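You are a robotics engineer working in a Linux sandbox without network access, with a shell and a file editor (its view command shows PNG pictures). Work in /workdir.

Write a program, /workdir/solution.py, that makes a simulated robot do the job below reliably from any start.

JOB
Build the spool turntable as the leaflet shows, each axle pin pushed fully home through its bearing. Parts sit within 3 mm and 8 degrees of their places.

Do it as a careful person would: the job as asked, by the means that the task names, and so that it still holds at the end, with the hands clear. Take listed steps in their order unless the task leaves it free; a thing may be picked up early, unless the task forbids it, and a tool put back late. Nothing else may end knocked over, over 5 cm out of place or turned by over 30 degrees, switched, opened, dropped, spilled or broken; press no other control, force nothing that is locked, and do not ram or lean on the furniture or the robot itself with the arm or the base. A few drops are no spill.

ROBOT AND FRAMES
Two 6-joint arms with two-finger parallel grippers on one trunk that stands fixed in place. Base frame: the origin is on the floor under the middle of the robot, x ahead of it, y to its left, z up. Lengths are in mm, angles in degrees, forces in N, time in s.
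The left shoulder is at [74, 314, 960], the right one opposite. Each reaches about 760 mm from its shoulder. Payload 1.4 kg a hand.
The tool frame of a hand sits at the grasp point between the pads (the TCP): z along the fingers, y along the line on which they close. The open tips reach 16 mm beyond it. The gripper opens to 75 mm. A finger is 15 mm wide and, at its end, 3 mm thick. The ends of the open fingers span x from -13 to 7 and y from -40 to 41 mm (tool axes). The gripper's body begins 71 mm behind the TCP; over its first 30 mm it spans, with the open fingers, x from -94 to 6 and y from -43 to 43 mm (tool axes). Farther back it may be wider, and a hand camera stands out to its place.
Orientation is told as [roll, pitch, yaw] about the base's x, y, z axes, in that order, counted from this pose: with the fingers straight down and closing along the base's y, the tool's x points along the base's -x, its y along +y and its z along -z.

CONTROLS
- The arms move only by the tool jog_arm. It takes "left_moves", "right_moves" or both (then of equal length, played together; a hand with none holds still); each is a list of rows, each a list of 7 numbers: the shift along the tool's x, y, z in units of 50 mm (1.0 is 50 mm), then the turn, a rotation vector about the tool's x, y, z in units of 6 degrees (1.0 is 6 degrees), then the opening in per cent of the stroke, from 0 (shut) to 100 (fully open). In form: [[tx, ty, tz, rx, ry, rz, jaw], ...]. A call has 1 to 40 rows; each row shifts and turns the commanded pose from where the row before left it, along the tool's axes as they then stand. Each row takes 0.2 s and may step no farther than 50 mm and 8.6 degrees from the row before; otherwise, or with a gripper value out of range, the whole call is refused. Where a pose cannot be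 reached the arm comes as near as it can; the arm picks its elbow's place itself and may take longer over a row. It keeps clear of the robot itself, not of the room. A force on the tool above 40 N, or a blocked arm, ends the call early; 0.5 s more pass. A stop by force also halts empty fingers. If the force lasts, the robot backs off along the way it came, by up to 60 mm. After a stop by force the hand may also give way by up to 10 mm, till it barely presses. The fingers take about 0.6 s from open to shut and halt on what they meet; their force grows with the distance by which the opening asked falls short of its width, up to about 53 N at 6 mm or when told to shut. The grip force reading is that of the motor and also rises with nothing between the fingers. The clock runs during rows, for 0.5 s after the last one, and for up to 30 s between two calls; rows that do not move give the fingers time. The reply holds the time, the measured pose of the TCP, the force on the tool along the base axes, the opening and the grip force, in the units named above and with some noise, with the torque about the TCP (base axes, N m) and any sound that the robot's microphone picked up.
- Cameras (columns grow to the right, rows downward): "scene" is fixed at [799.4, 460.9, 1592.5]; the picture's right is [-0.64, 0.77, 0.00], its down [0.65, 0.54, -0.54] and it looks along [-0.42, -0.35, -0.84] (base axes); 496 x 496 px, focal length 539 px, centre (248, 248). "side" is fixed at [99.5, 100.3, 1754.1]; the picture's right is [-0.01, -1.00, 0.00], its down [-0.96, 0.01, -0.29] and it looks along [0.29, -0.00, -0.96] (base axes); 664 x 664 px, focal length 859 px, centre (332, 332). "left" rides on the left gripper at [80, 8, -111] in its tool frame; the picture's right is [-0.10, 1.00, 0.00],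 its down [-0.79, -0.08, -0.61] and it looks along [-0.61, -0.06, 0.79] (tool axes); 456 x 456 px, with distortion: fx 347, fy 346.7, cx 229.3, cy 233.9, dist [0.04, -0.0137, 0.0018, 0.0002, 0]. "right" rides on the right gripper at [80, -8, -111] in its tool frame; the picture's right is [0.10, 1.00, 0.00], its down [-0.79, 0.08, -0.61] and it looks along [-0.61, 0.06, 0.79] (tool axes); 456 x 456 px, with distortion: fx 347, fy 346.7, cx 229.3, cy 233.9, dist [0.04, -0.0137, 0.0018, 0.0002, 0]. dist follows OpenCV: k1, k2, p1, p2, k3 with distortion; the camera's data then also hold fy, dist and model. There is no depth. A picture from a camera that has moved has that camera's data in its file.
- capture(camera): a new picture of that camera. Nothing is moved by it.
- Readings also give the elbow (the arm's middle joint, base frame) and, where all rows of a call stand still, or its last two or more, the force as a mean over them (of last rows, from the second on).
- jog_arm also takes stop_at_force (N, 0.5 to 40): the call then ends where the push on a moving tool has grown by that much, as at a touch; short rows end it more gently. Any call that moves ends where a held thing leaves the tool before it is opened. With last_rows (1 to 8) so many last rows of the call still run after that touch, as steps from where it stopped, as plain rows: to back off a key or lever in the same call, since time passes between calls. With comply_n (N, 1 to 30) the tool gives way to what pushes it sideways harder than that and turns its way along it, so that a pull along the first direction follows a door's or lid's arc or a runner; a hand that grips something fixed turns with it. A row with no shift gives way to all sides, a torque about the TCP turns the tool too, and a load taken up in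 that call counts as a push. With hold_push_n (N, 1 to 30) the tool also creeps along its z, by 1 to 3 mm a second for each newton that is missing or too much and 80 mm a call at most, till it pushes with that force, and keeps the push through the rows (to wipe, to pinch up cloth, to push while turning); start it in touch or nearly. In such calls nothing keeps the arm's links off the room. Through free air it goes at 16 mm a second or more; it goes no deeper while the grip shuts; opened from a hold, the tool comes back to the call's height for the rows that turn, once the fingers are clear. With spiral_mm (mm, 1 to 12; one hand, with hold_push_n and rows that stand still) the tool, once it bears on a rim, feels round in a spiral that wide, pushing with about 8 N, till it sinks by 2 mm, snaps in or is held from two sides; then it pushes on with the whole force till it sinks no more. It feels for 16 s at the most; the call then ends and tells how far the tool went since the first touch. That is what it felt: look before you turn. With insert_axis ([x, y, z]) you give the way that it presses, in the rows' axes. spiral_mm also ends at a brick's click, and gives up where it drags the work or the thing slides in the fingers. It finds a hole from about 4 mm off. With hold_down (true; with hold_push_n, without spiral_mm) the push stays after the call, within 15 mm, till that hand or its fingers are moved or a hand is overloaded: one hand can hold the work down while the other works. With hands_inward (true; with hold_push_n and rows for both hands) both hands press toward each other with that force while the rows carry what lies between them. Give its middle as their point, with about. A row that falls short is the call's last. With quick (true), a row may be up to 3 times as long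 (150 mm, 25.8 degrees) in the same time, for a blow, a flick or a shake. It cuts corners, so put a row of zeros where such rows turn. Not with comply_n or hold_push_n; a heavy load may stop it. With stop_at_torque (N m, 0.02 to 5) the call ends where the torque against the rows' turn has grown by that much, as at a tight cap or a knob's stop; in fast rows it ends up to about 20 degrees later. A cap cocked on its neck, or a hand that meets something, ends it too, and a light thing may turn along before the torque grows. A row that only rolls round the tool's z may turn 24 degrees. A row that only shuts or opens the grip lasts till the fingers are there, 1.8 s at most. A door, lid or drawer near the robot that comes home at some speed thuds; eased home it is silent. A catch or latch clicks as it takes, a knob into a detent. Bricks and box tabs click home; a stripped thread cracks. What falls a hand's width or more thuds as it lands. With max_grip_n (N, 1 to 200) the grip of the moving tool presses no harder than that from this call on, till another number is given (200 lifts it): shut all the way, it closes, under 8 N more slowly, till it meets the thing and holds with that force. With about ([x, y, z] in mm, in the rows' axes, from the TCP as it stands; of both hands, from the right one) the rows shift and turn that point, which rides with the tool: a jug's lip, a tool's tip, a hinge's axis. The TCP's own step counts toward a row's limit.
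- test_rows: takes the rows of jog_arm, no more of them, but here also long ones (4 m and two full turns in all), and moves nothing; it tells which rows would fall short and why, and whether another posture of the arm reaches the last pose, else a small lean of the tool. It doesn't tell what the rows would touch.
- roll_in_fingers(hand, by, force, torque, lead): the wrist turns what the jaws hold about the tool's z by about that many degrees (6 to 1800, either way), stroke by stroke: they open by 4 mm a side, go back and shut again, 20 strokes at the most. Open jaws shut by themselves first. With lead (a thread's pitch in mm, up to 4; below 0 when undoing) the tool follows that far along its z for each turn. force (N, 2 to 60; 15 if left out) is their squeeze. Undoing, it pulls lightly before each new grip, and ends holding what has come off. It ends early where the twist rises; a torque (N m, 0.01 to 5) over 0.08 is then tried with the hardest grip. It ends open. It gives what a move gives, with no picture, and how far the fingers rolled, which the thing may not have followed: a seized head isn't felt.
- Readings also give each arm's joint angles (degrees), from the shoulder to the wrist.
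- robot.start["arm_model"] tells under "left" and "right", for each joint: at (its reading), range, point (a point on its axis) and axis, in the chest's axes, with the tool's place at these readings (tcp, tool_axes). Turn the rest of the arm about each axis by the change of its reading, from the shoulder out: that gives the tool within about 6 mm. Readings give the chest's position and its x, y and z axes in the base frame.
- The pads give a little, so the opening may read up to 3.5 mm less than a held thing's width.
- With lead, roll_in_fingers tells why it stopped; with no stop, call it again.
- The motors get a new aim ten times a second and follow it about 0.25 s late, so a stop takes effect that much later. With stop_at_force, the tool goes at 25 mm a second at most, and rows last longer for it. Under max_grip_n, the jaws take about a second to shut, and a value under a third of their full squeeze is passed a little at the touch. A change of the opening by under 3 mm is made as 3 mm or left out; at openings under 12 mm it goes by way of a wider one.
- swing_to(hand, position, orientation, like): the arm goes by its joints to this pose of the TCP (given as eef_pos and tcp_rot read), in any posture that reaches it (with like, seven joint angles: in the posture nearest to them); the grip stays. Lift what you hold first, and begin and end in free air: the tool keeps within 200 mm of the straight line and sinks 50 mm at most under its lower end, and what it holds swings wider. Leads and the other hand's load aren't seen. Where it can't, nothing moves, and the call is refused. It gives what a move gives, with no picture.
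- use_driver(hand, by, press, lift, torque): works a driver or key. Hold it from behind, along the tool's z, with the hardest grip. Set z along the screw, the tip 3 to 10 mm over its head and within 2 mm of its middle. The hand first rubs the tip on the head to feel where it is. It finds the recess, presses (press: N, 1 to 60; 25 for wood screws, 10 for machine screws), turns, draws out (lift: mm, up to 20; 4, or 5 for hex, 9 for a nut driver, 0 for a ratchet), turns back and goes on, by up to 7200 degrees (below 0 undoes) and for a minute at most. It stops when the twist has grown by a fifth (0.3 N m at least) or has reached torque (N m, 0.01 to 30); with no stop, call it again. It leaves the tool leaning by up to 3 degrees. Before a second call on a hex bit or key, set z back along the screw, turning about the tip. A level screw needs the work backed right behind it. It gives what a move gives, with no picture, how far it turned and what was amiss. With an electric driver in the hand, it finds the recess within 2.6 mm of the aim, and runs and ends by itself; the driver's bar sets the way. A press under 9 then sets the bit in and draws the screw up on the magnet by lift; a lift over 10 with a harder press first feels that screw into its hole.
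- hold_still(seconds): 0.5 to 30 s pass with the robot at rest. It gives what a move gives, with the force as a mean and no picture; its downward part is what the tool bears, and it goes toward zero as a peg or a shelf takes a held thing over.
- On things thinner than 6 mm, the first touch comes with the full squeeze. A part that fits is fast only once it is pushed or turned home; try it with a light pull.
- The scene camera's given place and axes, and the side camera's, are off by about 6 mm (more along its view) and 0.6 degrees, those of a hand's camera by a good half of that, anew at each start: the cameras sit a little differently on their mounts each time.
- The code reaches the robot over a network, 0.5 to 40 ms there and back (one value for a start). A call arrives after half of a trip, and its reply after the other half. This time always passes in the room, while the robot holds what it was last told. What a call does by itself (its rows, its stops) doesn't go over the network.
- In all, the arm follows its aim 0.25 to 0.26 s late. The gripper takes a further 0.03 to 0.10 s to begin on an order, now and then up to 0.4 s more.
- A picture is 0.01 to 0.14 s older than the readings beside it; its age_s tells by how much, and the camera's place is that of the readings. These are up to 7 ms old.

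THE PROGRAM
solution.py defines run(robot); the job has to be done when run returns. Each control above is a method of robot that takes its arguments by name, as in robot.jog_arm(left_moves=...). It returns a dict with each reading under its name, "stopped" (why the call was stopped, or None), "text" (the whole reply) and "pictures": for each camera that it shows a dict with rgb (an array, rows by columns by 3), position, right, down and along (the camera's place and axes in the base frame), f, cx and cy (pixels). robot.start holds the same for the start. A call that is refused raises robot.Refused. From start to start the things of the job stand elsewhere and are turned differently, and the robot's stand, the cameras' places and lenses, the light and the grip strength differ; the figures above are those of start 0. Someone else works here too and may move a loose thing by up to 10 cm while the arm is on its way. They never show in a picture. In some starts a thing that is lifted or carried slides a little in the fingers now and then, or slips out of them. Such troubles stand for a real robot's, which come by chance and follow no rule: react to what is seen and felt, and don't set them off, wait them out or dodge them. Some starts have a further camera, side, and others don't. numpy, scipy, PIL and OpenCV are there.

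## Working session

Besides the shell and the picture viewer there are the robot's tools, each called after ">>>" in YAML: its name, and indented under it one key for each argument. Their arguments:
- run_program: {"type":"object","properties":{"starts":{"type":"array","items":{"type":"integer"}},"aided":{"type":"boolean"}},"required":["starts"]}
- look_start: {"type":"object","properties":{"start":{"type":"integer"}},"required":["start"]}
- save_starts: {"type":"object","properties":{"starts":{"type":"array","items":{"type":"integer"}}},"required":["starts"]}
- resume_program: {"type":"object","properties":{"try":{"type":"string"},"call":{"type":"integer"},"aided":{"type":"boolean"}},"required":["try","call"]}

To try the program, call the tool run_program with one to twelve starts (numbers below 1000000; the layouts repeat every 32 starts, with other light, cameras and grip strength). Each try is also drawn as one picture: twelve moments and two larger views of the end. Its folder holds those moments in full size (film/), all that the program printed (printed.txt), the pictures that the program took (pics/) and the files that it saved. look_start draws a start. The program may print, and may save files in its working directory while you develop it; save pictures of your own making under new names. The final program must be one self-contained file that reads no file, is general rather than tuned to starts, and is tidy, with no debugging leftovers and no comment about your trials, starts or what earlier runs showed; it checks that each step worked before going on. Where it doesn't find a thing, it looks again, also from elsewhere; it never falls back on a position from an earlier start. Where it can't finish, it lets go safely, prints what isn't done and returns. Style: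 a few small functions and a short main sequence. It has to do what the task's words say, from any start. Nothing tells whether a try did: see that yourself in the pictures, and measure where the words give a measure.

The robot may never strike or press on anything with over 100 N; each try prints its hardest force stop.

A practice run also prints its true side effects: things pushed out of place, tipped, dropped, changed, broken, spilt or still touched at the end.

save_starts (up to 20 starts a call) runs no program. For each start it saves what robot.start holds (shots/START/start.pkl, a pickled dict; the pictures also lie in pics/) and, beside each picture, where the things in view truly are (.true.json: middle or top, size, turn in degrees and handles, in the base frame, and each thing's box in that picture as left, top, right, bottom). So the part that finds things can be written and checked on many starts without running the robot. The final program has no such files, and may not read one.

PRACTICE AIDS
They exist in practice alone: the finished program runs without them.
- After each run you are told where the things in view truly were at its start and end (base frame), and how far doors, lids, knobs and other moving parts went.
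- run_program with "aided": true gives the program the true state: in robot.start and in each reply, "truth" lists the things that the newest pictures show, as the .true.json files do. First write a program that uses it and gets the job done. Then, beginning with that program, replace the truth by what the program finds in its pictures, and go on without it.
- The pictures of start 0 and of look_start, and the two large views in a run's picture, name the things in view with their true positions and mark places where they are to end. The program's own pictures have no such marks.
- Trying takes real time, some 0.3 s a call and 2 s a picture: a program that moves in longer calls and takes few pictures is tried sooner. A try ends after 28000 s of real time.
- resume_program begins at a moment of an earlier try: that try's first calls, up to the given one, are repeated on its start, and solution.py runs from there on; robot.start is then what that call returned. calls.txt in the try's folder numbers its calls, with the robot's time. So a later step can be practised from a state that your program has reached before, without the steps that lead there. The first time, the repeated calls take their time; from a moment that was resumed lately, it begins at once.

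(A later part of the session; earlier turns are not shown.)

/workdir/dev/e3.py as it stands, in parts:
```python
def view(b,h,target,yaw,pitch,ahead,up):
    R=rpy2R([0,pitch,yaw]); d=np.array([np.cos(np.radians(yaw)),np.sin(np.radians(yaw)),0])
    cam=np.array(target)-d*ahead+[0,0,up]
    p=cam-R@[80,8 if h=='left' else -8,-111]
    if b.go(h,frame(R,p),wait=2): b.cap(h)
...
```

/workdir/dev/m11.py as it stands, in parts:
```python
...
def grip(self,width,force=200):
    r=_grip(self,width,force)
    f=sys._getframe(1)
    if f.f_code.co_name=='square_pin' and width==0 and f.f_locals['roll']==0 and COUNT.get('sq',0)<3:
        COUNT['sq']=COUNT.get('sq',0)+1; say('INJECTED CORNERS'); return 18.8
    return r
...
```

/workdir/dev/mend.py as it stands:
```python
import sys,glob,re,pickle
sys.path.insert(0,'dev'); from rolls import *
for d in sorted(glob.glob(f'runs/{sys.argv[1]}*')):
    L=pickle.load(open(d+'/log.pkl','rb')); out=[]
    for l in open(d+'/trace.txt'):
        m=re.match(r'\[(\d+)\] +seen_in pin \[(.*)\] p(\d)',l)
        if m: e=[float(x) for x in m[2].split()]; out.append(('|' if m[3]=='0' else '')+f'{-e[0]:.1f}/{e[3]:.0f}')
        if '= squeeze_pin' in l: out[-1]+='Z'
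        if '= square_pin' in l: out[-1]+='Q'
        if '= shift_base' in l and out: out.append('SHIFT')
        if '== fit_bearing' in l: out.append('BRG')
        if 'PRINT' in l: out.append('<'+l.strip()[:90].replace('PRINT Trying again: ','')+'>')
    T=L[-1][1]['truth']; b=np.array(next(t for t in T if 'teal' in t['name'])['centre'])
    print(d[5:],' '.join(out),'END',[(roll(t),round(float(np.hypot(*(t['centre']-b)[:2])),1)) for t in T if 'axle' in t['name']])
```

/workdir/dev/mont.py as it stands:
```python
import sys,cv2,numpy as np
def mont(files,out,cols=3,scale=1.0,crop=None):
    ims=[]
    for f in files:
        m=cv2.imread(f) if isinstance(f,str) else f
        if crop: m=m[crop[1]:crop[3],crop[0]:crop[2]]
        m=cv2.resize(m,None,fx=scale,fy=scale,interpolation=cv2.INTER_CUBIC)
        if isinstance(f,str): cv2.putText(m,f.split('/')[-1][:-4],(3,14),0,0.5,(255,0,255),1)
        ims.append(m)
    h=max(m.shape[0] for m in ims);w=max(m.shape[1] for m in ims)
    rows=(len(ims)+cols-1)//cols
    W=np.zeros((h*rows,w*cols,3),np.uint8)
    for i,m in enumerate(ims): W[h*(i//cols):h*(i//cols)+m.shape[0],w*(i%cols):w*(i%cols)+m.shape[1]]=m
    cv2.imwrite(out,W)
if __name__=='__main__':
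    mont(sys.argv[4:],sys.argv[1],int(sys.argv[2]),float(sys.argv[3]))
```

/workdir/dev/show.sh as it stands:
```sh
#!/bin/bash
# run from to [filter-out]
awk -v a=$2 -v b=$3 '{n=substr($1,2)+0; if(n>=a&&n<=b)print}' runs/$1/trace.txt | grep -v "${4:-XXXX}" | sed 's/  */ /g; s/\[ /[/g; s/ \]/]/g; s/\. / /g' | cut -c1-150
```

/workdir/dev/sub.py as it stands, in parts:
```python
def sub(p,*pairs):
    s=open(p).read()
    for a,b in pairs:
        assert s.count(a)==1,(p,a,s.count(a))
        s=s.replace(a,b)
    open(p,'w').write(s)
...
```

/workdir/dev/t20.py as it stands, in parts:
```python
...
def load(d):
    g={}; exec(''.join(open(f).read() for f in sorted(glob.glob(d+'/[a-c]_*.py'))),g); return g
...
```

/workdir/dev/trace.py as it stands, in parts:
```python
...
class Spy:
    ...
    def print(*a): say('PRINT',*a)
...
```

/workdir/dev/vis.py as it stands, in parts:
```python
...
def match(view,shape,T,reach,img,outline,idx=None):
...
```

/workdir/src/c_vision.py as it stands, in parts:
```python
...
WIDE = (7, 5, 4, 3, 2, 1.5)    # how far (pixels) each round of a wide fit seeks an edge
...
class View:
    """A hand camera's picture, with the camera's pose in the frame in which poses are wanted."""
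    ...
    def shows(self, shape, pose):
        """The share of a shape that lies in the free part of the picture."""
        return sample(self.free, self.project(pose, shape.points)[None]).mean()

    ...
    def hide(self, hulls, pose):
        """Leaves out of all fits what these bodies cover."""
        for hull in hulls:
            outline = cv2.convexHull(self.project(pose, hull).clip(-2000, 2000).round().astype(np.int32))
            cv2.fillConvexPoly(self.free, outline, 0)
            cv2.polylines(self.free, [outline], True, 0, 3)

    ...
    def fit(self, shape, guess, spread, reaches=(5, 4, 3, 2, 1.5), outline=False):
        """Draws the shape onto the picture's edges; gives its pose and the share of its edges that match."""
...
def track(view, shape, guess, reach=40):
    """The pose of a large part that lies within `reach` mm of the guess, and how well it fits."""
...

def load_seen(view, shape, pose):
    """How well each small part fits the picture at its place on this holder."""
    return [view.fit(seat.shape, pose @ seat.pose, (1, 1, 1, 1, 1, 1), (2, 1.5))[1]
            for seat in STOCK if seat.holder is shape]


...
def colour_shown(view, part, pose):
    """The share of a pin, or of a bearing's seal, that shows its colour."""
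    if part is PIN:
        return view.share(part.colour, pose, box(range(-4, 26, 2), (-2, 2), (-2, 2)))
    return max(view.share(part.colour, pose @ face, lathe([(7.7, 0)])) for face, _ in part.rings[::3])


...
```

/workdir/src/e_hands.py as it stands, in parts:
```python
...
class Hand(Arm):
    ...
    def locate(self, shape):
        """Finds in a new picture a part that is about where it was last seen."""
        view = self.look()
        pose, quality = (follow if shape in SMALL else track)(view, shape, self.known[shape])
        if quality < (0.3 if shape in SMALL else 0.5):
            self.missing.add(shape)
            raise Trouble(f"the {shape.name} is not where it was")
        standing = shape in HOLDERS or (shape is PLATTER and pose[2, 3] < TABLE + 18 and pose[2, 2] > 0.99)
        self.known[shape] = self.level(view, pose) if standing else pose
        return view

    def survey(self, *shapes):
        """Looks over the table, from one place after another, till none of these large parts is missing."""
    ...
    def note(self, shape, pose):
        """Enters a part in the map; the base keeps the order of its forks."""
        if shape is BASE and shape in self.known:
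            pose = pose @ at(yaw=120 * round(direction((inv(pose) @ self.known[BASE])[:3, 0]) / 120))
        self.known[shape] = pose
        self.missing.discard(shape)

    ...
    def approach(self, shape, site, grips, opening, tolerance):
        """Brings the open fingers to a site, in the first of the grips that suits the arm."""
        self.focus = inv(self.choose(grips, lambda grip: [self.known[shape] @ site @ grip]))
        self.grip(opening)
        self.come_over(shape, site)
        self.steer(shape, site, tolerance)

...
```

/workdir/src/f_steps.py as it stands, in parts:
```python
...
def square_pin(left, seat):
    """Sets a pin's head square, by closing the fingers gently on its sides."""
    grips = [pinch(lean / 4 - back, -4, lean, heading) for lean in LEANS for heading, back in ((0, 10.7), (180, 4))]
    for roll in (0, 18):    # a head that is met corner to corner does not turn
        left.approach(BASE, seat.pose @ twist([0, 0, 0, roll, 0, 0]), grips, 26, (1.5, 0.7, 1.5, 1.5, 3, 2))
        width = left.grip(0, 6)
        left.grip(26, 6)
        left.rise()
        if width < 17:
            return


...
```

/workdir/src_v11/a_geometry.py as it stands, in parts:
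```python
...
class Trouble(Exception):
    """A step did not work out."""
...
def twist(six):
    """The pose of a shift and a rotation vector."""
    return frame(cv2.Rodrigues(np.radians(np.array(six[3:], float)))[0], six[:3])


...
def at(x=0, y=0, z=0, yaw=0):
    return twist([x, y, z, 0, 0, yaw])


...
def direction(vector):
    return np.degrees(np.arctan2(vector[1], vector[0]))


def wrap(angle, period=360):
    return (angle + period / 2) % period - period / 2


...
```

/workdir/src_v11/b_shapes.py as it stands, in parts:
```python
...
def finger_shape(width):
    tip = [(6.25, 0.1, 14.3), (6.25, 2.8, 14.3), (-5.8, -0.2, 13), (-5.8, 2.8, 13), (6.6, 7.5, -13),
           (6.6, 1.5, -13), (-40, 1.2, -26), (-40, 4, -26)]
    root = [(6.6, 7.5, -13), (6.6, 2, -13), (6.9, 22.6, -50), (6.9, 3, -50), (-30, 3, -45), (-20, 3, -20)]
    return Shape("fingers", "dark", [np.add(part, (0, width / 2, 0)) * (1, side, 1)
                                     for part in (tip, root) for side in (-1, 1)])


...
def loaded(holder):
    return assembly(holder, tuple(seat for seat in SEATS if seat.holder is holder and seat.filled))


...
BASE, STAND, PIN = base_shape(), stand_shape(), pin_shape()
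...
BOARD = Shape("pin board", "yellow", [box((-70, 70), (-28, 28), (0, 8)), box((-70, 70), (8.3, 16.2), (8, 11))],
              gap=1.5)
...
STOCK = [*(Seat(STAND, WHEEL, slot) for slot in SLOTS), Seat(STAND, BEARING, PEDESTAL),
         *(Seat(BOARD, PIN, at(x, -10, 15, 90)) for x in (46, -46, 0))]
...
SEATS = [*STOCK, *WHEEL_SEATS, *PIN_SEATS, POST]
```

```bash
cd /workdir; python3 dev/mend.py 044 2>&1 | sed 's/stopped in row [0-9]* (\(left\|right\) hand): the held thing left the tool; [a-z]*/SLIP \1/g' | cut -c1-900
```

```text
044_start4130 <[76] the left hand missed its grip.> <[87] the left hand missed its grip.> <[98] the left hand missed its grip.> <[110] the left hand missed its grip.> <[122] the left hand missed its grip.> <[133] the left hand missed its grip.> SHIFT SHIFT |1.3/-10Z 1.4/-2Z 1.7/-13Z |0.4/-15Q 0.7/-4 0.7/-13Q |0.4/1 0.7/-4 0.7/14Q |0.3/0 0.8/-6 0.4/15Q |0.2/1 0.8/-6 1.2/2 BRG <[439] the left hand missed its grip.> <[457] the left hand missed its grip.> <[473] the left hand missed its grip.> <[497] the left hand missed its grip.> <[510] the left hand missed its grip.> <[518] the left hand missed its grip.> <[532] the left hand missed its grip.> <[542] the left hand missed its grip.> <[556] the left hand missed its grip.> <[568] the left hand missed its grip.> <[574] the bearing stand is not where it was.> SHIFT <[609] the left hand missed its grip.> <[624] the left hand missed its grip.> <
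044_start4133 |2.8/7Z 1.1/-3Z 1.2/13Z |0.6/8Q 0.6/-2 0.4/12Q |1.0/16Q 0.6/-2 1.1/-6Q |0.7/16Q 0.6/-2 0.8/2 |0.6/2 0.6/-2 0.6/3 BRG |0.7/4 0.6/-2 0.6/3 <[436] injected drop.> <[441] the platter is not where it was.> |0.9/7 2.8/-14Z 1.4/35Q <[490] the left hand cannot reach its work.> |1.5/8 0.1/-13Q 1.3/40Q <[521] the left hand cannot reach its work.> |1.4/9Q 0.8/4 1.1/30Q <[554] the left hand cannot reach its work.> <[554] PRINT Not done: making sure that the pins are still home> <[576] injected drop.> |1.4/4 0.8/3 0.9/30Q <[622] the left hand cannot reach its work.> |1.4/5 0.9/2 0.7/29Q <[645] the left hand cannot reach its work.> |1.4/6 0.8/3 0.8/-30Q <[672] the left hand cannot reach its work.> <[672] PRINT Not done: making sure that the pins are still home> END [(42, 53.3), (1, 52.8), (3, 54.0)]
044_start4140 <[275] the left hand did not get into line with the base.> |2.2/1Z 0.9/12Z 2.8/-11Z |0.6/-11Q 0.8/13Q <[403] the left hand cannot reach its work.> |0.9/15Z 1.0/0Z 0.0/-11Q |0.3/15Q 0.0/-4 1.1/16Z |0.4/6 0.4/-9Q 0.5/15Q |0.6/7Q 0.6/0 1.0/-0 |0.4/2 0.6/0 1.1/-0 BRG |0.3/2 0.5/1 1.0/-1 <[622] injected drop.> |0.4/4 0.6/2 1.0/-1 END [(5, 53.8), (0, 53.2), (3, 52.2)]
044_start4143 |1.4/2Z 2.1/18Z 1.3/6Z |0.2/18Q <[280] the left hand cannot reach its work.> |0.6/-0 0.9/17Z 0.5/9Q |0.1/4 0.1/16Q 1.1/15Z |0.2/18Q 1.0/17Q 0.5/16Q |0.3/-0 0.6/5 0.6/-1 BRG |0.8/0 0.6/6 0.4/-1 <[531] injected drop.> <[536] the platter is not where it was.> |0.3/-0 0.7/6 0.4/8 <[587] injected drop.> <[592] the platter is not where it was.> |0.4/-2 0.1/6 0.4/17Q |0.8/-1 0.1/6 0.7/2 END [(0, 52.6), (1, 53.4), (3, 52.9)]
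044_start4146 |1.5/2Z 1.3/8Z 2.8/6Z |0.1/6Q 0.1/7Q 0.3/3 |0.1/11Q 1.0/15Q 0.4/3 |0.5/10Q 0.7/0 0.2/3 |0.7/-3 0.8/1 0.4/3 BRG |0.6/-4 -0.0/1 0.4/4 <[443] injected drop.> <[448] the platter is not where it was.> |1.7/3Z 0.9/-10Q 1.0/14Q |0.3/7 0.8/6 0.8/3 END [(15, 53.2), (3, 53.1), (8, 53.5)]
044_start4151 <[155] the pin did not go in.> SHIFT <[181] SLIP left> SHIFT SHIFT |0.5/13Q 2.5/16Z 0.5/4 |0.7/2 0.7/16Q 0.4/5 |0.7/3 1.0/16Q 0.6/6 |0.6/4 0.0/15Q 0.5/6 |0.4/4 0.9/8Q 0.4/6 |0.3/4 0.9/2 0.4/6 BRG |0.3/5 0.9/2 0.6/6 <[546] injected drop.> |0.5/11Q 1.7/7Z 3.0/14Z |1.1/1 0.8/18Q -0.1/15Q |1.0/1 0.8/9Q 1.0/1 |1.0/2 1.0/5 1.1/0 END [(8, 53.5), (8, 53.4), (5, 53.9)]
044_start4154 |1.5/2Z 1.1/11Z 1.9/-3Z |0.1/2 0.7/7Q 0.2/-4 |0.5/4 0.9/18Q 0.7/-12Q |0.7/10Q 1.0/17Q 0.3/16Q |0.9/-5 0.8/1 0.6/-2 BRG |0.9/-5 0.8/1 0.5/-2 <[501] injected drop.> |1.0/-7 0.9/-0 0.6/-4 <[547] injected drop.> |1.0/-8 0.8/-1 0.6/-5 END [(8, 54.0), (8, 52.5), (8, 52.8)]
044_start4159 |1.7/13Z 3.1/-27Z 3.7/5Z |0.8/11Q 1.0/16Z 0.3/2 |0.5/-5 0.7/15Q 0.3/3 |0.2/-5 1.0/19Q 0.1/3 |0.2/-5 0.9/16Q 0.1/4 |0.6/-5 1.0/2 0.5/4 BRG |0.4/-6 0.9/4 0.1/5 <[449] injected drop.> <[454] the platter is not where it was.> <[475] the platter is not to be seen.> <[496] the platter is not to be seen.> <[517] the platter is not to be seen.> <[538] the platter is not to be seen.> <[559] the platter is not to be seen.> <[580] the platter is not to be seen.> <[601] the platter is not to be seen.> <[622] the platter is not to be seen.> <[643] the platter is not to be seen.> <[664] the platter is not to be seen.> <[685] the platter is not to be seen.> <[706] the platter is not to be seen.> <[706] PRINT Not done: the platter> END [(19, 52.6), (42, 53.7), (2, 53.9)]
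```

```bash
cd /workdir && grep "PRINT\|== \|INJECT\|= fetch\|= recover\|= lay\|= shift" runs/044_start4130/trace.txt | sed 's/  */ /g' | cut -c1-130; echo; awk '/== fit_platter/{f=1} f' runs/044_start4159/trace.txt | grep -v "nudge\|discover platter None\|track base" | sed 's/  */ /g' | cut -c1-130 | head -70
```

```text
[0] == fit_wheels 0
[6] = fetch ['left', 'upright bearing']
[32] = shift_base ['left', array([0., 0., 0.]), np.float64(-15.0)]
[46] = fetch ['left', 'upright bearing']
[67] = fetch ['left', 'upright bearing']
[76] PRINT Trying again: the left hand missed its grip.
[77] = fetch ['left', 'upright bearing']
[87] PRINT Trying again: the left hand missed its grip.
[88] = fetch ['left', 'upright bearing']
[98] PRINT Trying again: the left hand missed its grip.
[99] = fetch ['left', 'upright bearing']
[110] PRINT Trying again: the left hand missed its grip.
[111] = fetch ['left', 'upright bearing']
[122] PRINT Trying again: the left hand missed its grip.
[123] = fetch ['left', 'upright bearing']
[133] PRINT Trying again: the left hand missed its grip.
[134] = fetch ['left', 'upright bearing']
[160] == fit_pins 314
[160] = fetch ['left', 'pin']
[188] = shift_base ['left', array([0., 0., 0.]), np.float64(120.0)]
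[202] = fetch ['left', 'pin']
[226] = shift_base ['left', array([0., 0., 0.]), np.float64(120.0)]
[241] = fetch ['left', 'pin']
[329] INJECTED CORNERS
[356] INJECTED CORNERS
[385] INJECTED CORNERS
[425] == fit_bearing 914
[425] = fetch ['left', 'flat bearing']
[439] PRINT Trying again: the left hand missed its grip.
[440] = fetch ['left', 'flat bearing']
[457] PRINT Trying again: the left hand missed its grip.
[458] = fetch ['left', 'flat bearing']
[473] PRINT Trying again: the left hand missed its grip.
[474] = fetch ['left', 'flat bearing']
[497] PRINT Trying again: the left hand missed its grip.
[498] = fetch ['left', 'flat bearing']
[510] PRINT Trying again: the left hand missed its grip.
[511] = fetch ['left', 'flat bearing']
[518] PRINT Trying again: the left hand missed its grip.
[519] = fetch ['left', 'flat bearing']
[532] PRINT Trying again: the left hand missed its grip.
[533] = fetch ['left', 'flat bearing']
[542] PRINT Trying again: the left hand missed its grip.
[543] = fetch ['left', 'flat bearing']
[556] PRINT Trying again: the left hand missed its grip.
[557] = fetch ['left', 'flat bearing']
[568] PRINT Trying again: the left hand missed its grip.
[569] = fetch ['left', 'flat bearing']
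[574] PRINT Trying again: the bearing stand is not where it was.
[579] = shift_base ['left', array([-20., -20., 0.]), np.float64(-3.0)]
[595] = fetch ['left', 'flat bearing']
[609] PRINT Trying again: the left hand missed its grip.
[610] = fetch ['left', 'flat bearing']
[624] PRINT Trying again: the left hand missed its grip.
[625] = fetch ['left', 'flat bearing']
[634] PRINT Trying again: the left hand missed its grip.
[634] PRINT Not done: the flat bearing, the platter

[432] == fit_platter 973
[432] = take_platter ['left', 'right']
[434] grip right 75 -> 74.9 0.0
[436] track platter q0.74 [ 476.4 -244.3 729.4 -0.4 1. 1.3] moved [-4.3 -9.1 5.6 -0.4 1. -0. ]
[438] track platter q0.71 [ 477.3 -243.5 729.2 0.3 -0.1 1.3] moved [-0.5 0.2 -0.1 0.3 -0.1 -0. ]
[442] track platter q0.66 [ 477.5 -244.3 729.6 -0. 0.1 1.3] moved [ 0.3 -0.6 0.4 -0. 0.1 0. ]
[442] steered [-0.6 0.5 -1.9 0. 0.2 -0.6] lean 15 j3 97
[443] grip right 0 -> 50.0 50.5
[444] = watch_base ['left']
[445] grip left 0 -> 0.0 0.1
[449] INJECTED DROP of platter at [380. -12. 832.]
[449] PRINT Trying again: injected drop.
[450] grip right 0 -> 0.0 38.7
[450] = put_back
[450] = take_platter ['left', 'right']
[452] grip right 75 -> 75.1 0.1
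[454] track platter q0.05 [ 488. -244.6 732.2 -0.1 -0.3 1.3] moved [10.4 -0.6 2.6 -0.1 -0.3 -0. ]
[454] TROUBLE in take_platter : the platter is not where it was
[454] PRINT Trying again: the platter is not where it was.
[475] PRINT Trying again: the platter is not to be seen.
[496] PRINT Trying again: the platter is not to be seen.
[517] PRINT Trying again: the platter is not to be seen.
[538] PRINT Trying again: the platter is not to be seen.
[559] PRINT Trying again: the platter is not to be seen.
[580] PRINT Trying again: the platter is not to be seen.
[601] PRINT Trying again: the platter is not to be seen.
[622] PRINT Trying again: the platter is not to be seen.
[643] PRINT Trying again: the platter is not to be seen.
[664] PRINT Trying again: the platter is not to be seen.
[685] PRINT Trying again: the platter is not to be seen.
[706] PRINT Trying again: the platter is not to be seen.
[706] PRINT Not done: the platter
[709] END 1455.6
```

```bash
cd /workdir && grep "grip left 0 \|= fetch\|steered" runs/044_start4130/trace.txt | sed 's/  */ /g' | cut -c1-100 | awk '{n=substr($1,2)+0; if(n<160||n>424)print}' | head -90; dev/show.sh 044_start4130 67 88 "nudge"; dev/show.sh 044_start4130 425 441 "nudge"
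```

```text
[6] = fetch ['left', 'upright bearing']
[16] steered [ 0.2 0.1 0.2 -0.3 -0.1 0.2] lean 15 j3 80
[17] grip left 0 -> 6.3 52.1
[26] steered [-0.5 -0.3 0.1 -0. 0.2 0.2] lean 15 j3 92
[40] steered [-0.7 0.3 -0.5 0.1 0.2 -0.2] lean 15 j3 82
[41] grip left 0 -> 6.5 44.3
[46] = fetch ['left', 'upright bearing']
[53] steered [-1.3 -0.6 0.4 0.1 0.3 0.1] lean 15 j3 81
[54] grip left 0 -> 6.5 52.3
[62] steered [-0.5 -0. 1. 0.2 -0.1 0. ] lean 15 j3 70
[67] = fetch ['left', 'upright bearing']
[74] steered [ 0. 1. 0.5 -0. 0.1 -0.2] lean 15 j3 78
[75] grip left 0 -> 20.7 52.3
[77] = fetch ['left', 'upright bearing']
[85] steered [ 0.6 0.3 0.4 -0. 0.2 0.1] lean 15 j3 78
[86] grip left 0 -> 20.6 51.5
[88] = fetch ['left', 'upright bearing']
[96] steered [ 0.3 0.2 -0.6 0.1 0.4 0.1] lean 15 j3 78
[97] grip left 0 -> 20.6 51.6
[99] = fetch ['left', 'upright bearing']
[108] steered [ 0.7 0.1 -0.5 0. 0.3 0.1] lean 15 j3 78
[109] grip left 0 -> 20.6 52.5
[111] = fetch ['left', 'upright bearing']
[120] steered [-0.3 0. -0.9 0.2 0.5 -0.3] lean 15 j3 78
[121] grip left 0 -> 20.6 51.9
[123] = fetch ['left', 'upright bearing']
[131] steered [-0.2 -0.3 -1.4 -0. 0.2 0. ] lean 15 j3 77
[132] grip left 0 -> 20.6 51.8
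[134] = fetch ['left', 'upright bearing']
[147] steered [-0.6 -1.9 0.3 0.9 0.7 0.1] lean 16 j3 77
[148] grip left 0 -> 6.1 51.9
[155] steered [ 1.2 0.5 -0.1 -0.1 -0.2 -0.1] lean 29 j3 89
[425] = fetch ['left', 'flat bearing']
[437] steered [-0.4 0.1 0.5 -0.5 0.4 0.3] lean 15 j3 73
[438] grip left 0 -> 6.6 52.4
[440] = fetch ['left', 'flat bearing']
[455] steered [-1.4 0.7 0.9 -0.1 0.6 0.1] lean 14 j3 73
[456] grip left 0 -> 6.5 52.2
[458] = fetch ['left', 'flat bearing']
[471] steered [-0.3 0.8 0.6 0.2 0.1 0.1] lean 15 j3 74
[472] grip left 0 -> 6.6 51.6
[474] = fetch ['left', 'flat bearing']
[495] steered [-1.3 1.1 -0. 0.6 0.5 0.4] lean 15 j3 73
[496] grip left 0 -> 6.5 51.8
[498] = fetch ['left', 'flat bearing']
[508] steered [-1.4 -0.3 0.8 -0.2 0.3 0.3] lean 15 j3 74
[509] grip left 0 -> 15.1 51.7
[511] = fetch ['left', 'flat bearing']
[516] steered [-1.2 -0.4 0.3 -0.4 -1.6 -0.7] lean 17 j3 77
[517] grip left 0 -> 6.5 51.8
[519] = fetch ['left', 'flat bearing']
[530] steered [-0.2 0.2 0.5 0.2 0.1 -0.3] lean 15 j3 75
[531] grip left 0 -> 15.1 52.1
[533] = fetch ['left', 'flat bearing']
[540] steered [-1.2 0. 1.2 0.3 -0.1 0.5] lean 15 j3 75
[541] grip left 0 -> 15.1 52.4
[543] = fetch ['left', 'flat bearing']
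[554] steered [-1.2 0.8 1.2 0.4 0.7 0.2] lean 14 j3 73
[555] grip left 0 -> 6.5 51.9
[557] = fetch ['left', 'flat bearing']
[566] steered [ 0.3 -0.6 1.5 0.5 0.3 0. ] lean 15 j3 74
[567] grip left 0 -> 15.0 51.7
[569] = fetch ['left', 'flat bearing']
[589] steered [ 0.2 -0.3 -0.5 0. 0.3 -0.2] lean 15 j3 82
[590] grip left 0 -> 6.5 45.4
[595] = fetch ['left', 'flat bearing']
[607] steered [-0.5 -0.4 -0.7 -0. 0.5 -0.1] lean 14 j3 64
[608] grip left 0 -> 10.4 51.9
[610] = fetch ['left', 'flat bearing']
[622] steered [-0.1 0.1 -0.2 0.1 0. 0.2] lean 15 j3 65
[623] grip left 0 -> 10.4 52.2
[625] = fetch ['left', 'flat bearing']
[632] steered [ 0.5 1.1 0.1 0.1 -0.1 -0.2] lean 15 j3 65
[633] grip left 0 -> 10.4 52.1
[67] track base q0.76 [447.3 44.3 730.8 -0.1 -0.1 26.7] moved [0.2 -0 0.3 -0.1 -0.1 -0.]
[67] seen_in upright bearing [-0 0.2 -0.2 0.5 0 -0.8] p q0.97
[67] = fetch ['left', 'upright bearing']
[68] grip left 25 -> 25.3 0.1
[70] track bearing stand q0.64 [528.2 253.6 727.7 -1.2 -2 87.1] moved [3.7 -0.5 -0.4 -1.2 -2 0.1]
[72] track bearing stand q0.60 [527.2 250.5 725.7 0.6 -0.2 87.2] moved [0.3 -1.2 0.5 0.6 -0.2 0.2]
[74] track bearing stand q0.59 [528 250.6 725.9 0.1 0.1 87.3] moved [0.3 -0.3 0.4 0.1 0.1 0.1]
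[74] steered [0 1 0.5 -0 0.1 -0.2] lean 15 j3 78
[75] grip left 0 -> 20.7 52.3
[76] grip left 24 -> 23.6 0.0
[76] TROUBLE in fetch : the left hand missed its grip
[76] PRINT Trying again: the left hand missed its grip.
[77] = fetch ['left', 'upright bearing']
[78] grip left 25 -> 23.6 0.1
[80] track bearing stand q0.64 [527.1 246.6 725.2 -0.6 0.3 86.9] moved [-4 0.8 -0.9 -0.6 0.3 -0.4]
[82] track bearing stand q0.59 [527.3 246.9 726 0.4 -0.3 87.1] moved [-0.2 -1.1 0.5 0.4 -0.3 0.2]
[85] track bearing stand q0.59 [528.1 247.9 726 0.2 0.2 87.2] moved [1.3 -0.4 0.3 0.2 0.2 0.1]
[85] steered [0.6 0.3 0.4 -0 0.2 0.1] lean 15 j3 78
[86] grip left 0 -> 20.6 51.5
[87] grip left 24 -> 23.6 0.1
[87] TROUBLE in fetch : the left hand missed its grip
[87] PRINT Trying again: the left hand missed its grip.
[88] = fetch ['left', 'upright bearing']
[425] track base q0.73 [445.3 41.6 729.6 -0 -0 -94.5] moved [-0.1 -0.1 -0.1 -0 -0 0.]
[425] seen_in pin [-1.2 -0.4 -0.2 1.7 -0.5 0.6] p2 q0.89
[425] CHECKPOINT
[425] == fit_bearing 914
[425] = fetch ['left', 'flat bearing']
[426] grip left 40 -> 39.8 0.1
[428] track bearing stand q0.59 [532.7 209.4 732.7 2.1 -0.9 83.5] moved [-25.9 -5 6.5 2.1 -0.9 -4.4]
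[430] track bearing stand q0.65 [539.5 204.4 728.7 -2.8 1.5 82.4] moved [-3 -4.2 -5.9 -2.8 1.5 -1.]
[432] track bearing stand q0.52 [535.8 206.6 727.7 0.5 -0 82.4] moved [-0.8 -0.9 1.1 0.5 -0 -0.]
[435] track bearing stand q0.55 [534.6 207.2 729.2 0.8 -0.6 83.1] moved [0.5 1.6 1.3 0.8 -0.6 0.7]
[437] track bearing stand q0.56 [535.6 206.4 729.5 -0.3 0.1 82.9] moved [-0.3 -0.7 -0.4 -0.3 0.1 -0.2]
[437] steered [-0.4 0.1 0.5 -0.5 0.4 0.3] lean 15 j3 73
[438] grip left 0 -> 6.6 52.4
[439] grip left 38 -> 38.6 0.1
[439] TROUBLE in fetch : the left hand missed its grip
[439] PRINT Trying again: the left hand missed its grip.
[440] = fetch ['left', 'flat bearing']
[441] grip left 40 -> 38.6 0.1
```

```bash
cd /workdir && O=runs/044_start4130/ov; ls $O | head -30 | tr '\n' ' '; python3 dev/mont.py /tmp/a.png 3 0.5 $O/0004.jpg $O/0016.jpg $O/0053.jpg $O/0070.jpg $O/0074.jpg $O/0147.jpg $O/0428.jpg $O/0437.jpg $O/0607.jpg 2>&1 | tail -1; dev/show.sh 044_start4130 0 18 "nudge"; python3 - <<'E'
import pickle
L=pickle.load(open('/workdir/runs/044_start4130/log.pkl','rb'))
last=None
for n,(k,r,_) in enumerate(L):
    T=[t for t in r.get('truth') or [] if t['name']=='bearing stand']
    if T and (last is None or abs(T[0]['centre'][1]-last[1])+abs(T[0]['centre'][0]-last[0])>3): last=T[0]['centre']; print(n,last,T[0]['yaw'])
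E
```

```text
0003.jpg 0006.jpg 0009.jpg 0011.jpg 0016.jpg 0020.jpg 0022.jpg 0026.jpg 0028.jpg 0031.jpg 0035.jpg 0037.jpg 0040.jpg 0045.jpg 0049.jpg 0051.jpg 0053.jpg 0057.jpg 0059.jpg 0062.jpg 0064.jpg 0067.jpg 0070.jpg 0072.jpg 0074.jpg 0080.jpg 0082.jpg 0085.jpg 0091.jpg 0093.jpg 
[0] CHECKPOINT
[0] == fit_wheels 0
[3] discover platter [476.6 -176.7 720.1 1.4 1.6 0.3]
[3] discover base [441.9 39.9 727.2 0.6 0.5 41.5]
[6] discover base [447.8 42.7 728.3 0.2 -0.1 41.2]
[6] discover bearing stand [526.4 252.4 729.8 -0.3 -3 88.3]
[6] discover pin board [413 231.8 727.7 -1.8 -2.6 -56.6]
[6] = fetch ['left', 'upright bearing']
[7] grip left 25 -> 25.3 0.1
[9] track bearing stand q0.53 [526.7 252.3 729.4 0.5 -2 87.1] moved [13.8 -1.8 2.4 0.5 -2 -1.2]
[11] track bearing stand q0.53 [526 250.3 731.3 0.8 0.7 86.8] moved [1.3 1.4 1.3 0.8 0.7 -0.3]
[16] track bearing stand q0.52 [526.6 251.2 730.8 -0.2 -0 87.] moved [0.5 0.1 -0.2 -0.2 -0 0.1]
[16] steered [0.2 0.1 0.2 -0.3 -0.1 0.2] lean 15 j3 80
[17] grip left 0 -> 6.3 52.1
0 [527.0, 253.0, 741.0] -94.0
75 [526.0, 250.0, 741.0] -94.0
109 [526.0, 246.0, 741.0] -94.0
140 [527.0, 241.0, 741.0] -93.0
148 [535.0, 209.0, 741.0] -97.0
456 [536.0, 206.0, 741.0] -97.0
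509 [537.0, 201.0, 742.0] -95.0
531 [536.0, 198.0, 742.0] -95.0
555 [536.0, 194.0, 741.0] -95.0
```

```bash
cd /workdir && O=runs/044_start4130/ov; python3 dev/mont.py /tmp/a.png 3 0.55 $O/0006.jpg $O/0016.jpg $O/0053.jpg $O/0070.jpg $O/0074.jpg $O/0147.jpg $O/0428.jpg $O/0437.jpg $O/0607.jpg; dev/show.sh 044_start4130 46 54 "nudge"; dev/show.sh 044_start4130 134 150 "nudge"
```

```text
[46] = fetch ['left', 'upright bearing']
[47] grip left 25 -> 25.3 0.0
[49] track bearing stand q0.56 [528.7 251.1 726.1 -1.3 -0.6 86.2] moved [-0 -2.3 -4.7 -1.3 -0.6 -0.7]
[51] track bearing stand q0.53 [527 251.2 727.8 1 -0.9 86.9] moved [1 -0.7 1.9 1 -0.9 0.7]
[53] track bearing stand q0.51 [527.3 250 728.1 0.3 -0.1 87.] moved [-0.5 0.3 0.6 0.3 -0.1 0.]
[53] steered [-1.3 -0.6 0.4 0.1 0.3 0.1] lean 15 j3 81
[54] grip left 0 -> 6.5 52.3
[134] = fetch ['left', 'upright bearing']
[135] grip left 25 -> 23.5 0.1
[137] track bearing stand q0.62 [528 239.1 724.9 -0.8 0.8 87.] moved [-2.5 -0 -1.3 -0.8 0.8 -0.6]
[139] track bearing stand q0.60 [527.4 240.6 726.6 0.5 -0.8 87.5] moved [0.2 -0.8 0.9 0.5 -0.8 0.5]
[141] track bearing stand q0.52 [528.5 238.3 726.2 0.2 0.1 87.8] moved [-1.5 -0.8 0.5 0.2 0.1 0.3]
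[143] track bearing stand q0.54 [528.7 237.4 726.3 -0 0.1 88.] moved [-0.9 -0.1 0.1 -0 0.1 0.2]
[145] track bearing stand q0.54 [528.9 236.5 726.1 0.1 0 87.9] moved [-1 -0.2 -0.4 0.1 0 -0.2]
[147] track bearing stand q0.54 [528.6 235.5 726.1 0.1 0 87.9] moved [-1 0.3 0 0.1 0 -0.]
[147] steered [-0.6 -1.9 0.3 0.9 0.7 0.1] lean 16 j3 77
[148] grip left 0 -> 6.1 51.9
```

View /tmp/a.png

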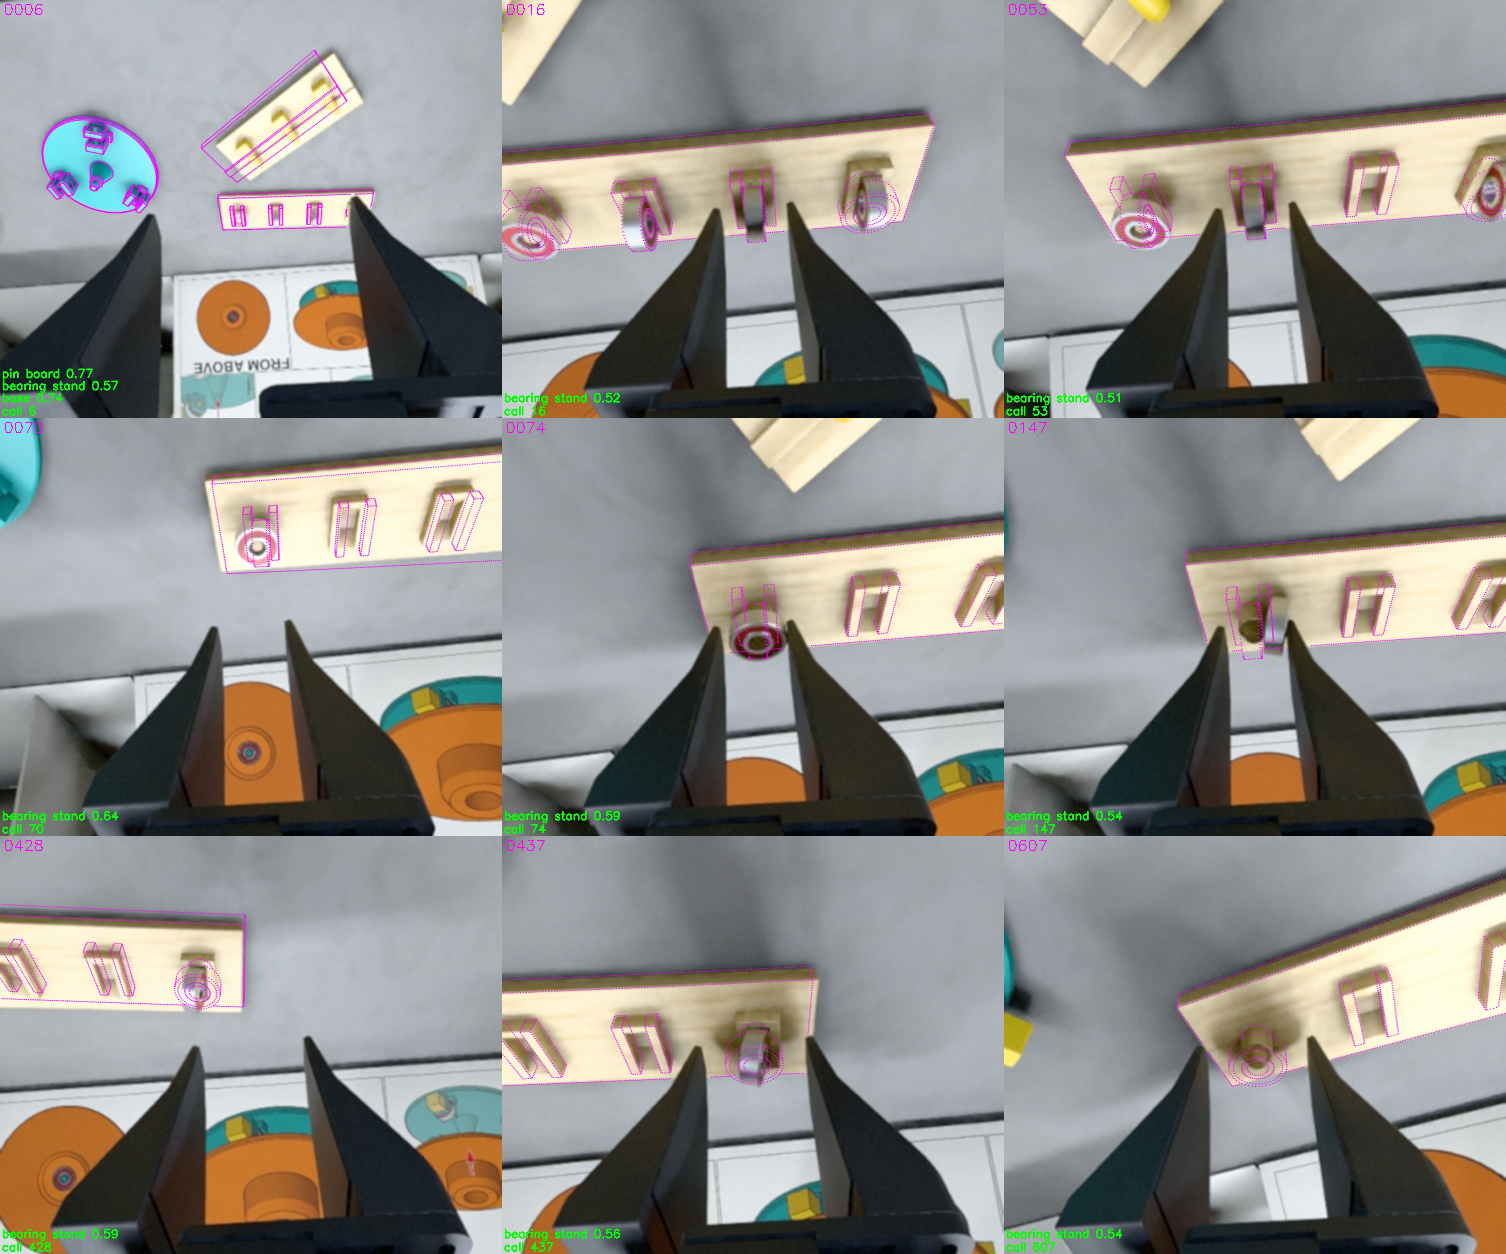

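```bash
cd /workdir && cat > dev/t21.py <<'E'
import sys,glob,pickle,re,time
import numpy as np
exec(''.join(open(f).read() for f in sorted(glob.glob('src/[a-c]_*.py'))))
NAMES={'bearing stand':STAND,'pin board':BOARD}
def one(d):
    out=[]
    try: L=pickle.load(open(d+'/log.pkl','rb')); F={n:(p,t,w,it) for n,p,t,w,it in pickle.load(open(d+'/fits.pkl','rb'))}
    except Exception: return out
    for s in SEATS: s.filled=s.holder is not BASE
    lines=open(d+'/trace.txt').read().split('\n')
    for name,shape in NAMES.items():
        for kind in ('discover','track'):
            m=next((m for m in (re.match(r'\[(\d+)\] +%s %s (?!None)'%(kind,name),l) for l in lines) if m),None)
            if not m: continue
            n=int(m[1]); p,t,w,it=F[n]; pic=L[n][1]['pictures'].get('left')
            P=[T for nm,T,q in it if nm==name]
            truth=next((x for k in range(n,-1,-1) for x in L[k][1].get('truth') or [] if x['name']==name),None) or next((x for k in range(n,len(L)) for x in L[k][1].get('truth') or [] if x['name']==name),None)
            if pic is None or not P or not truth: continue
            out.append(dict(run=d[5:],n=n,kind=kind,name=name,pic=pic,pose=p,tool=t,w=w,P=P[0],yaw=truth['yaw']))
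    return out
if __name__=='__main__':
    from multiprocessing import Pool
    ds=[d for r in sys.argv[1:] for d in sorted(glob.glob(f'runs/{r}_*'))]
    R=[x for o in Pool(2).map(one,ds) for x in o]
    pickle.dump(R,open('/tmp/flip.pkl','wb'))
    import collections
    print(collections.Counter((r['name'],r['kind'],int(round(wrap(direction(r['P'][:3,0])-r['yaw'])/180))%2) for r in R))
E
timeout 560 python3 dev/t21.py 020 021 022 023 024 025 026 027 028 030 032 033 035 036 038 039 041 043 044
```

```text
Counter({('pin board', 'discover', 0): 94, ('pin board', 'track', 0): 93, ('bearing stand', 'discover', 0): 92, ('bearing stand', 'track', 0): 92, ('bearing stand', 'discover', 1): 1, ('bearing stand', 'track', 1): 1})
```

```bash
cd /workdir && cat > dev/t22.py <<'E'
import sys,glob,pickle
import numpy as np
exec(''.join(open(f).read() for f in sorted(glob.glob('src/[a-c]_*.py'))))
NAMES={'bearing stand':STAND,'pin board':BOARD}
R=pickle.load(open('/tmp/flip.pkl','rb'))
def one(i):
    r=R[i]; shape=NAMES[r['name']]
    v=View(r['pic'],r['pose']); v.free[365:]=0; v.hide(finger_shape(round(r['w'])).hulls,r['tool'])
    P=r['P'] if abs(wrap(direction(r['P'][:3,0])-r['yaw']))<90 else r['P']@at(yaw=180)
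    res=[]
    for turn in (0,180):
        pose,q=track(v,shape,P@at(yaw=turn))
        res.append((q,load_seen(v,shape,pose),v.shows(shape,pose),[colour_shown(v,s.part,pose@s.pose) for s in STOCK if s.holder is shape]))
    return res
if __name__=='__main__':
    from multiprocessing import Pool
    O=Pool(2).map(one,range(len(R))); pickle.dump(O,open('/tmp/flip2.pkl','wb'))
    for name in NAMES:
        for kind in ('discover','track'):
            I=[i for i,r in enumerate(R) if r['name']==name and r['kind']==kind]
            dq=np.array([O[i][0][0]-O[i][1][0] for i in I]); dl=np.array([(sum(O[i][0][1])-sum(O[i][1][1]))/3 for i in I]); sh=np.array([O[i][0][2] for i in I])
            print(name,kind,len(I),'dq',np.percentile(dq,[0,2,10,50]).round(2),'dload',np.percentile(dl,[0,2,10,50]).round(2),'sum',np.percentile(dq+dl,[0,2,10,50]).round(2),'shows',np.percentile(sh,[0,10,30,50]).round(2))
            for k in np.argsort(dq+dl)[:4]:
                i=I[k]; print('   ',R[i]['run'],[(round(o[0],2),np.round(o[1],2).tolist(),round(float(o[2]),2)) for o in O[i]])
E
time timeout 570 python3 dev/t22.py
```

```text
bearing stand discover 93 dq [0.04 0.05 0.09 0.11] dload [-0.08  0.01  0.09  0.19] sum [-0.03  0.09  0.18  0.29] shows [0.7  0.87 0.98 1.  ]
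    044_start4130 [(0.73, [0.61, 0.63, 0.0, 0.68], 0.85), (0.68, [0.62, 0.43, 0.53, 0.59], 0.79)]
    033_start3668 [(0.73, [0.76, 0.76, 0.0, 0.64], 0.87), (0.65, [0.76, 0.77, 0.68, 0.0], 0.78)]
    033_start3693 [(0.75, [0.74, 0.81, 0.64, 0.0], 0.71), (0.71, [0.82, 0.81, 0.0, 0.41], 0.77)]
    032_start3668 [(0.77, [0.77, 0.74, 0.0, 0.69], 0.86), (0.68, [0.74, 0.79, 0.64, 0.0], 0.77)]
bearing stand track 93 dq [0.11 0.13 0.14 0.19] dload [-0.01  0.22  0.27  0.34] sum [0.17 0.36 0.44 0.53] shows [0.45 0.9  0.94 0.97]
    041_start3862 [(0.79, [0.73, 0.68, 0.82, 0.0], 0.45), (0.61, [0.83, 0.7, 0.73, 0.0], 0.62)]
    039_start3841 [(0.65, [0.43, 0.58, 0.66, 0.7], 0.96), (0.52, [0.61, 0.56, 0.29, 0.27], 0.96)]
    032_start3629 [(0.7, [0.68, 0.63, 0.67, 0.83], 1.0), (0.56, [0.76, 0.72, 0.33, 0.33], 1.0)]
    027_start3532 [(0.71, [0.59, 0.67, 0.7, 0.87], 0.89), (0.6, [0.64, 0.64, 0.31, 0.34], 0.93)]
pin board discover 94 dq [0.14 0.21 0.25 0.33] dload [0.25 0.34 0.43 0.55] sum [0.39 0.55 0.68 0.87] shows [0.99 1.   1.   1.  ]
    044_start4159 [(0.63, [0.59, 0.68, 0.64], 1.0), (0.48, [0.37, 0.41, 0.37], 1.0)]
    035_start3767 [(0.64, [0.58, 0.68, 0.66], 1.0), (0.45, [0.37, 0.24, 0.36], 1.0)]
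    033_start3686 [(0.66, [0.74, 0.72, 0.74], 1.0), (0.45, [0.36, 0.44, 0.38], 1.0)]
    044_start4151 [(0.7, [0.72, 0.77, 0.76], 1.0), (0.49, [0.35, 0.33, 0.4], 1.0)]
pin board track 93 dq [-0.01  0.    0.    0.37] dload [-0.01  0.    0.    0.64] sum [-0.01  0.    0.    1.02] shows [0.   0.04 0.8  0.88]
    030_start3634 [(0.15, [0.0, 0.0, 0.0], 0.04), (0.15, [0.0, 0.0, 0.0], 0.04)]
    026_start3301 [(0.07, [0.0, 0.0, 0.0], 0.02), (0.07, [0.0, 0.0, 0.0], 0.02)]
    030_start3629 [(0.0, [0.0, 0.0, 0.0], 0.0), (0.0, [0.0, 0.0, 0.0], 0.0)]
    026_start3443 [(0.0, [0.0, 0.0, 0.0], 0.02), (0.0, [0.0, 0.0, 0.0], 0.02)]
real	6m17.946s
user	10m26.310s
sys	0m1.572s
```

```bash
cd /workdir && python3 - <<'E'
import sys; sys.path.insert(0,'dev')
from sub import sub
sub('src/f_steps.py',
('''    for roll in (0, 18):    # a head that is met corner to corner does not turn
        left.approach(BASE, seat.pose @ twist([0, 0, 0, roll, 0, 0]), grips, 26, (1.5, 0.7, 1.5, 1.5, 3, 2))
''','''    for rolls in ((0,), (18, -18, 0)):    # a head that is met corner to corner does not turn
        rolled = [twist([0, 0, 0, roll, 0, 0]) @ grip for roll in rolls for grip in grips]
        left.approach(BASE, seat.pose, rolled, 26, (1.5, 0.7, 1.5, 1.5, 3, 2))
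'''))
sub('src/c_vision.py',
('''def load_seen(view, shape, pose):''','''def reversed_fit(view, shape, pose):
    """How well a holder with its load fits the picture when it is turned end for end."""
    return view.fit(loaded(shape), pose @ at(yaw=180), (4, 4, 4, 1.5, 1.5, 2), WIDE)[1]


def load_seen(view, shape, pose):'''))
sub('src/e_hands.py',
('''            raise Trouble(f"the {shape.name} is not where it was")
''','''            raise Trouble(f"the {shape.name} is not where it was")
        if shape is STAND and reversed_fit(view, shape, pose) > quality + 0.05:    # from afar its ends look alike
            self.known[shape] = pose @ at(yaw=180)
            self.missing.add(shape)
            raise Trouble(f"the {shape.name} stands the other way round")
'''),
('''        """Enters a part in the map; the base keeps the order of its forks."""
        if shape is BASE and shape in self.known:
            pose = pose @ at(yaw=120 * round(direction((inv(pose) @ self.known[BASE])[:3, 0]) / 120))
''','''        """Enters a part in the map; the base keeps the order of its forks, and the stand that of its ends."""
        step = {BASE: 120, STAND: 180}.get(shape)
        if step and shape in self.known:
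            pose = pose @ at(yaw=step * round(direction((inv(pose) @ self.known[shape])[:3, 0]) / step))
'''))
E
sed -i "s/f.f_locals\['roll'\]==0/len(f.f_locals['rolls'])==1/" dev/m11.py
cat > dev/t23.py <<'E'
# margins of the near end-for-end check in every tracked view of the stand: as tracked, and had it been taken wrongly
import sys,glob,pickle,re
import numpy as np
exec(''.join(open(f).read() for f in sorted(glob.glob('src/[a-c]_*.py'))))
def one(d):
    out=[]
    try: L=pickle.load(open(d+'/log.pkl','rb')); F=pickle.load(open(d+'/fits.pkl','rb'))
    except Exception: return out
    first=True
    for n,p,t,w,it in F:
        P=[(T,q) for nm,T,q in it if nm=='bearing stand']; pic=L[n][1].get('pictures',{}).get('left'); tr=L[n][1].get('truth') or []
        S=[x for x in tr if x['name']=='bearing stand']
        if not P or pic is None or not S or t[2,3]>900 or P[0][1]<.5: continue
        true=at(*S[0]['centre'][:2],730,S[0]['yaw']); B=np.array([x['centre'] for x in tr if 'skate' in x['name']]+[(0,0,0)])
        for s in STOCK[:4]: s.filled=bool(norm(B-(true@s.pose)[:3,3],axis=1).min()<6)
        v=View(pic,p); v.free[365:]=0; v.hide(finger_shape(round(w)).hulls,t)
        pose=P[0][0]; right=abs(wrap(direction(pose[:3,0])-S[0]['yaw']))<90
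        q=view_q=v.fit(loaded(STAND),pose,(4,4,4,1.5,1.5,2),WIDE)[1]
        m=reversed_fit(v,STAND,pose)-min(q,P[0][1])
        out.append((d[5:],n,right,sum(s.filled for s in STOCK[:4]),round(m,2)))
    return out
if __name__=='__main__':
    from multiprocessing import Pool
    ds=[d for r in sys.argv[1:] for d in sorted(glob.glob(f'runs/{r}_*'))]
    R=[x for o in Pool(2).map(one,ds) for x in o]
    for k in range(5):
        m=[r[4] for r in R if r[2] and r[3]==k]
        if m: print('right way,',k,'parts on it:',len(m),'margin max/99/50',np.percentile(m,[100,99,50]).round(2))
    print(sorted([r for r in R if r[2]],key=lambda r:-r[4])[:6])
    print('wrong way',[r[1:] for r in R if not r[2]][:14])
E
time timeout 570 python3 dev/t23.py 032 033 035 036 038 039 041 043 044
```

```text
right way, 0 parts on it: 10 margin max/99/50 [ 0.11  0.1  -0.16]
right way, 1 parts on it: 417 margin max/99/50 [ 0.18  0.01 -0.16]
right way, 2 parts on it: 218 margin max/99/50 [ 0.08  0.03 -0.18]
right way, 3 parts on it: 322 margin max/99/50 [ 0.04  0.01 -0.27]
right way, 4 parts on it: 241 margin max/99/50 [ 0.07  0.04 -0.23]
[('038_start29', 350, np.True_, 1, 0.18), ('032_start3668', 620, np.True_, 0, 0.11), ('032_start3670', 310, np.True_, 1, 0.09), ('032_start3668', 108, np.True_, 2, 0.08), ('039_start3750', 41, np.True_, 4, 0.07), ('044_start4151', 292, np.True_, 1, 0.06)]
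wrong way [(9, np.False_, 4, 0.26), (11, np.False_, 4, 0.19), (16, np.False_, 4, 0.21), (49, np.False_, 3, 0.22), (51, np.False_, 3, 0.29), (53, np.False_, 3, 0.31), (70, np.False_, 2, 0.24), (72, np.False_, 2, 0.11), (74, np.False_, 2, 0.05), (80, np.False_, 2, -0.07), (82, np.False_, 2, 0.05), (85, np.False_, 2, 0.06), (91, np.False_, 2, 0.15), (93, np.False_, 2, 0.13)]
real	2m27.185s
user	3m18.797s
sys	0m5.847s
```

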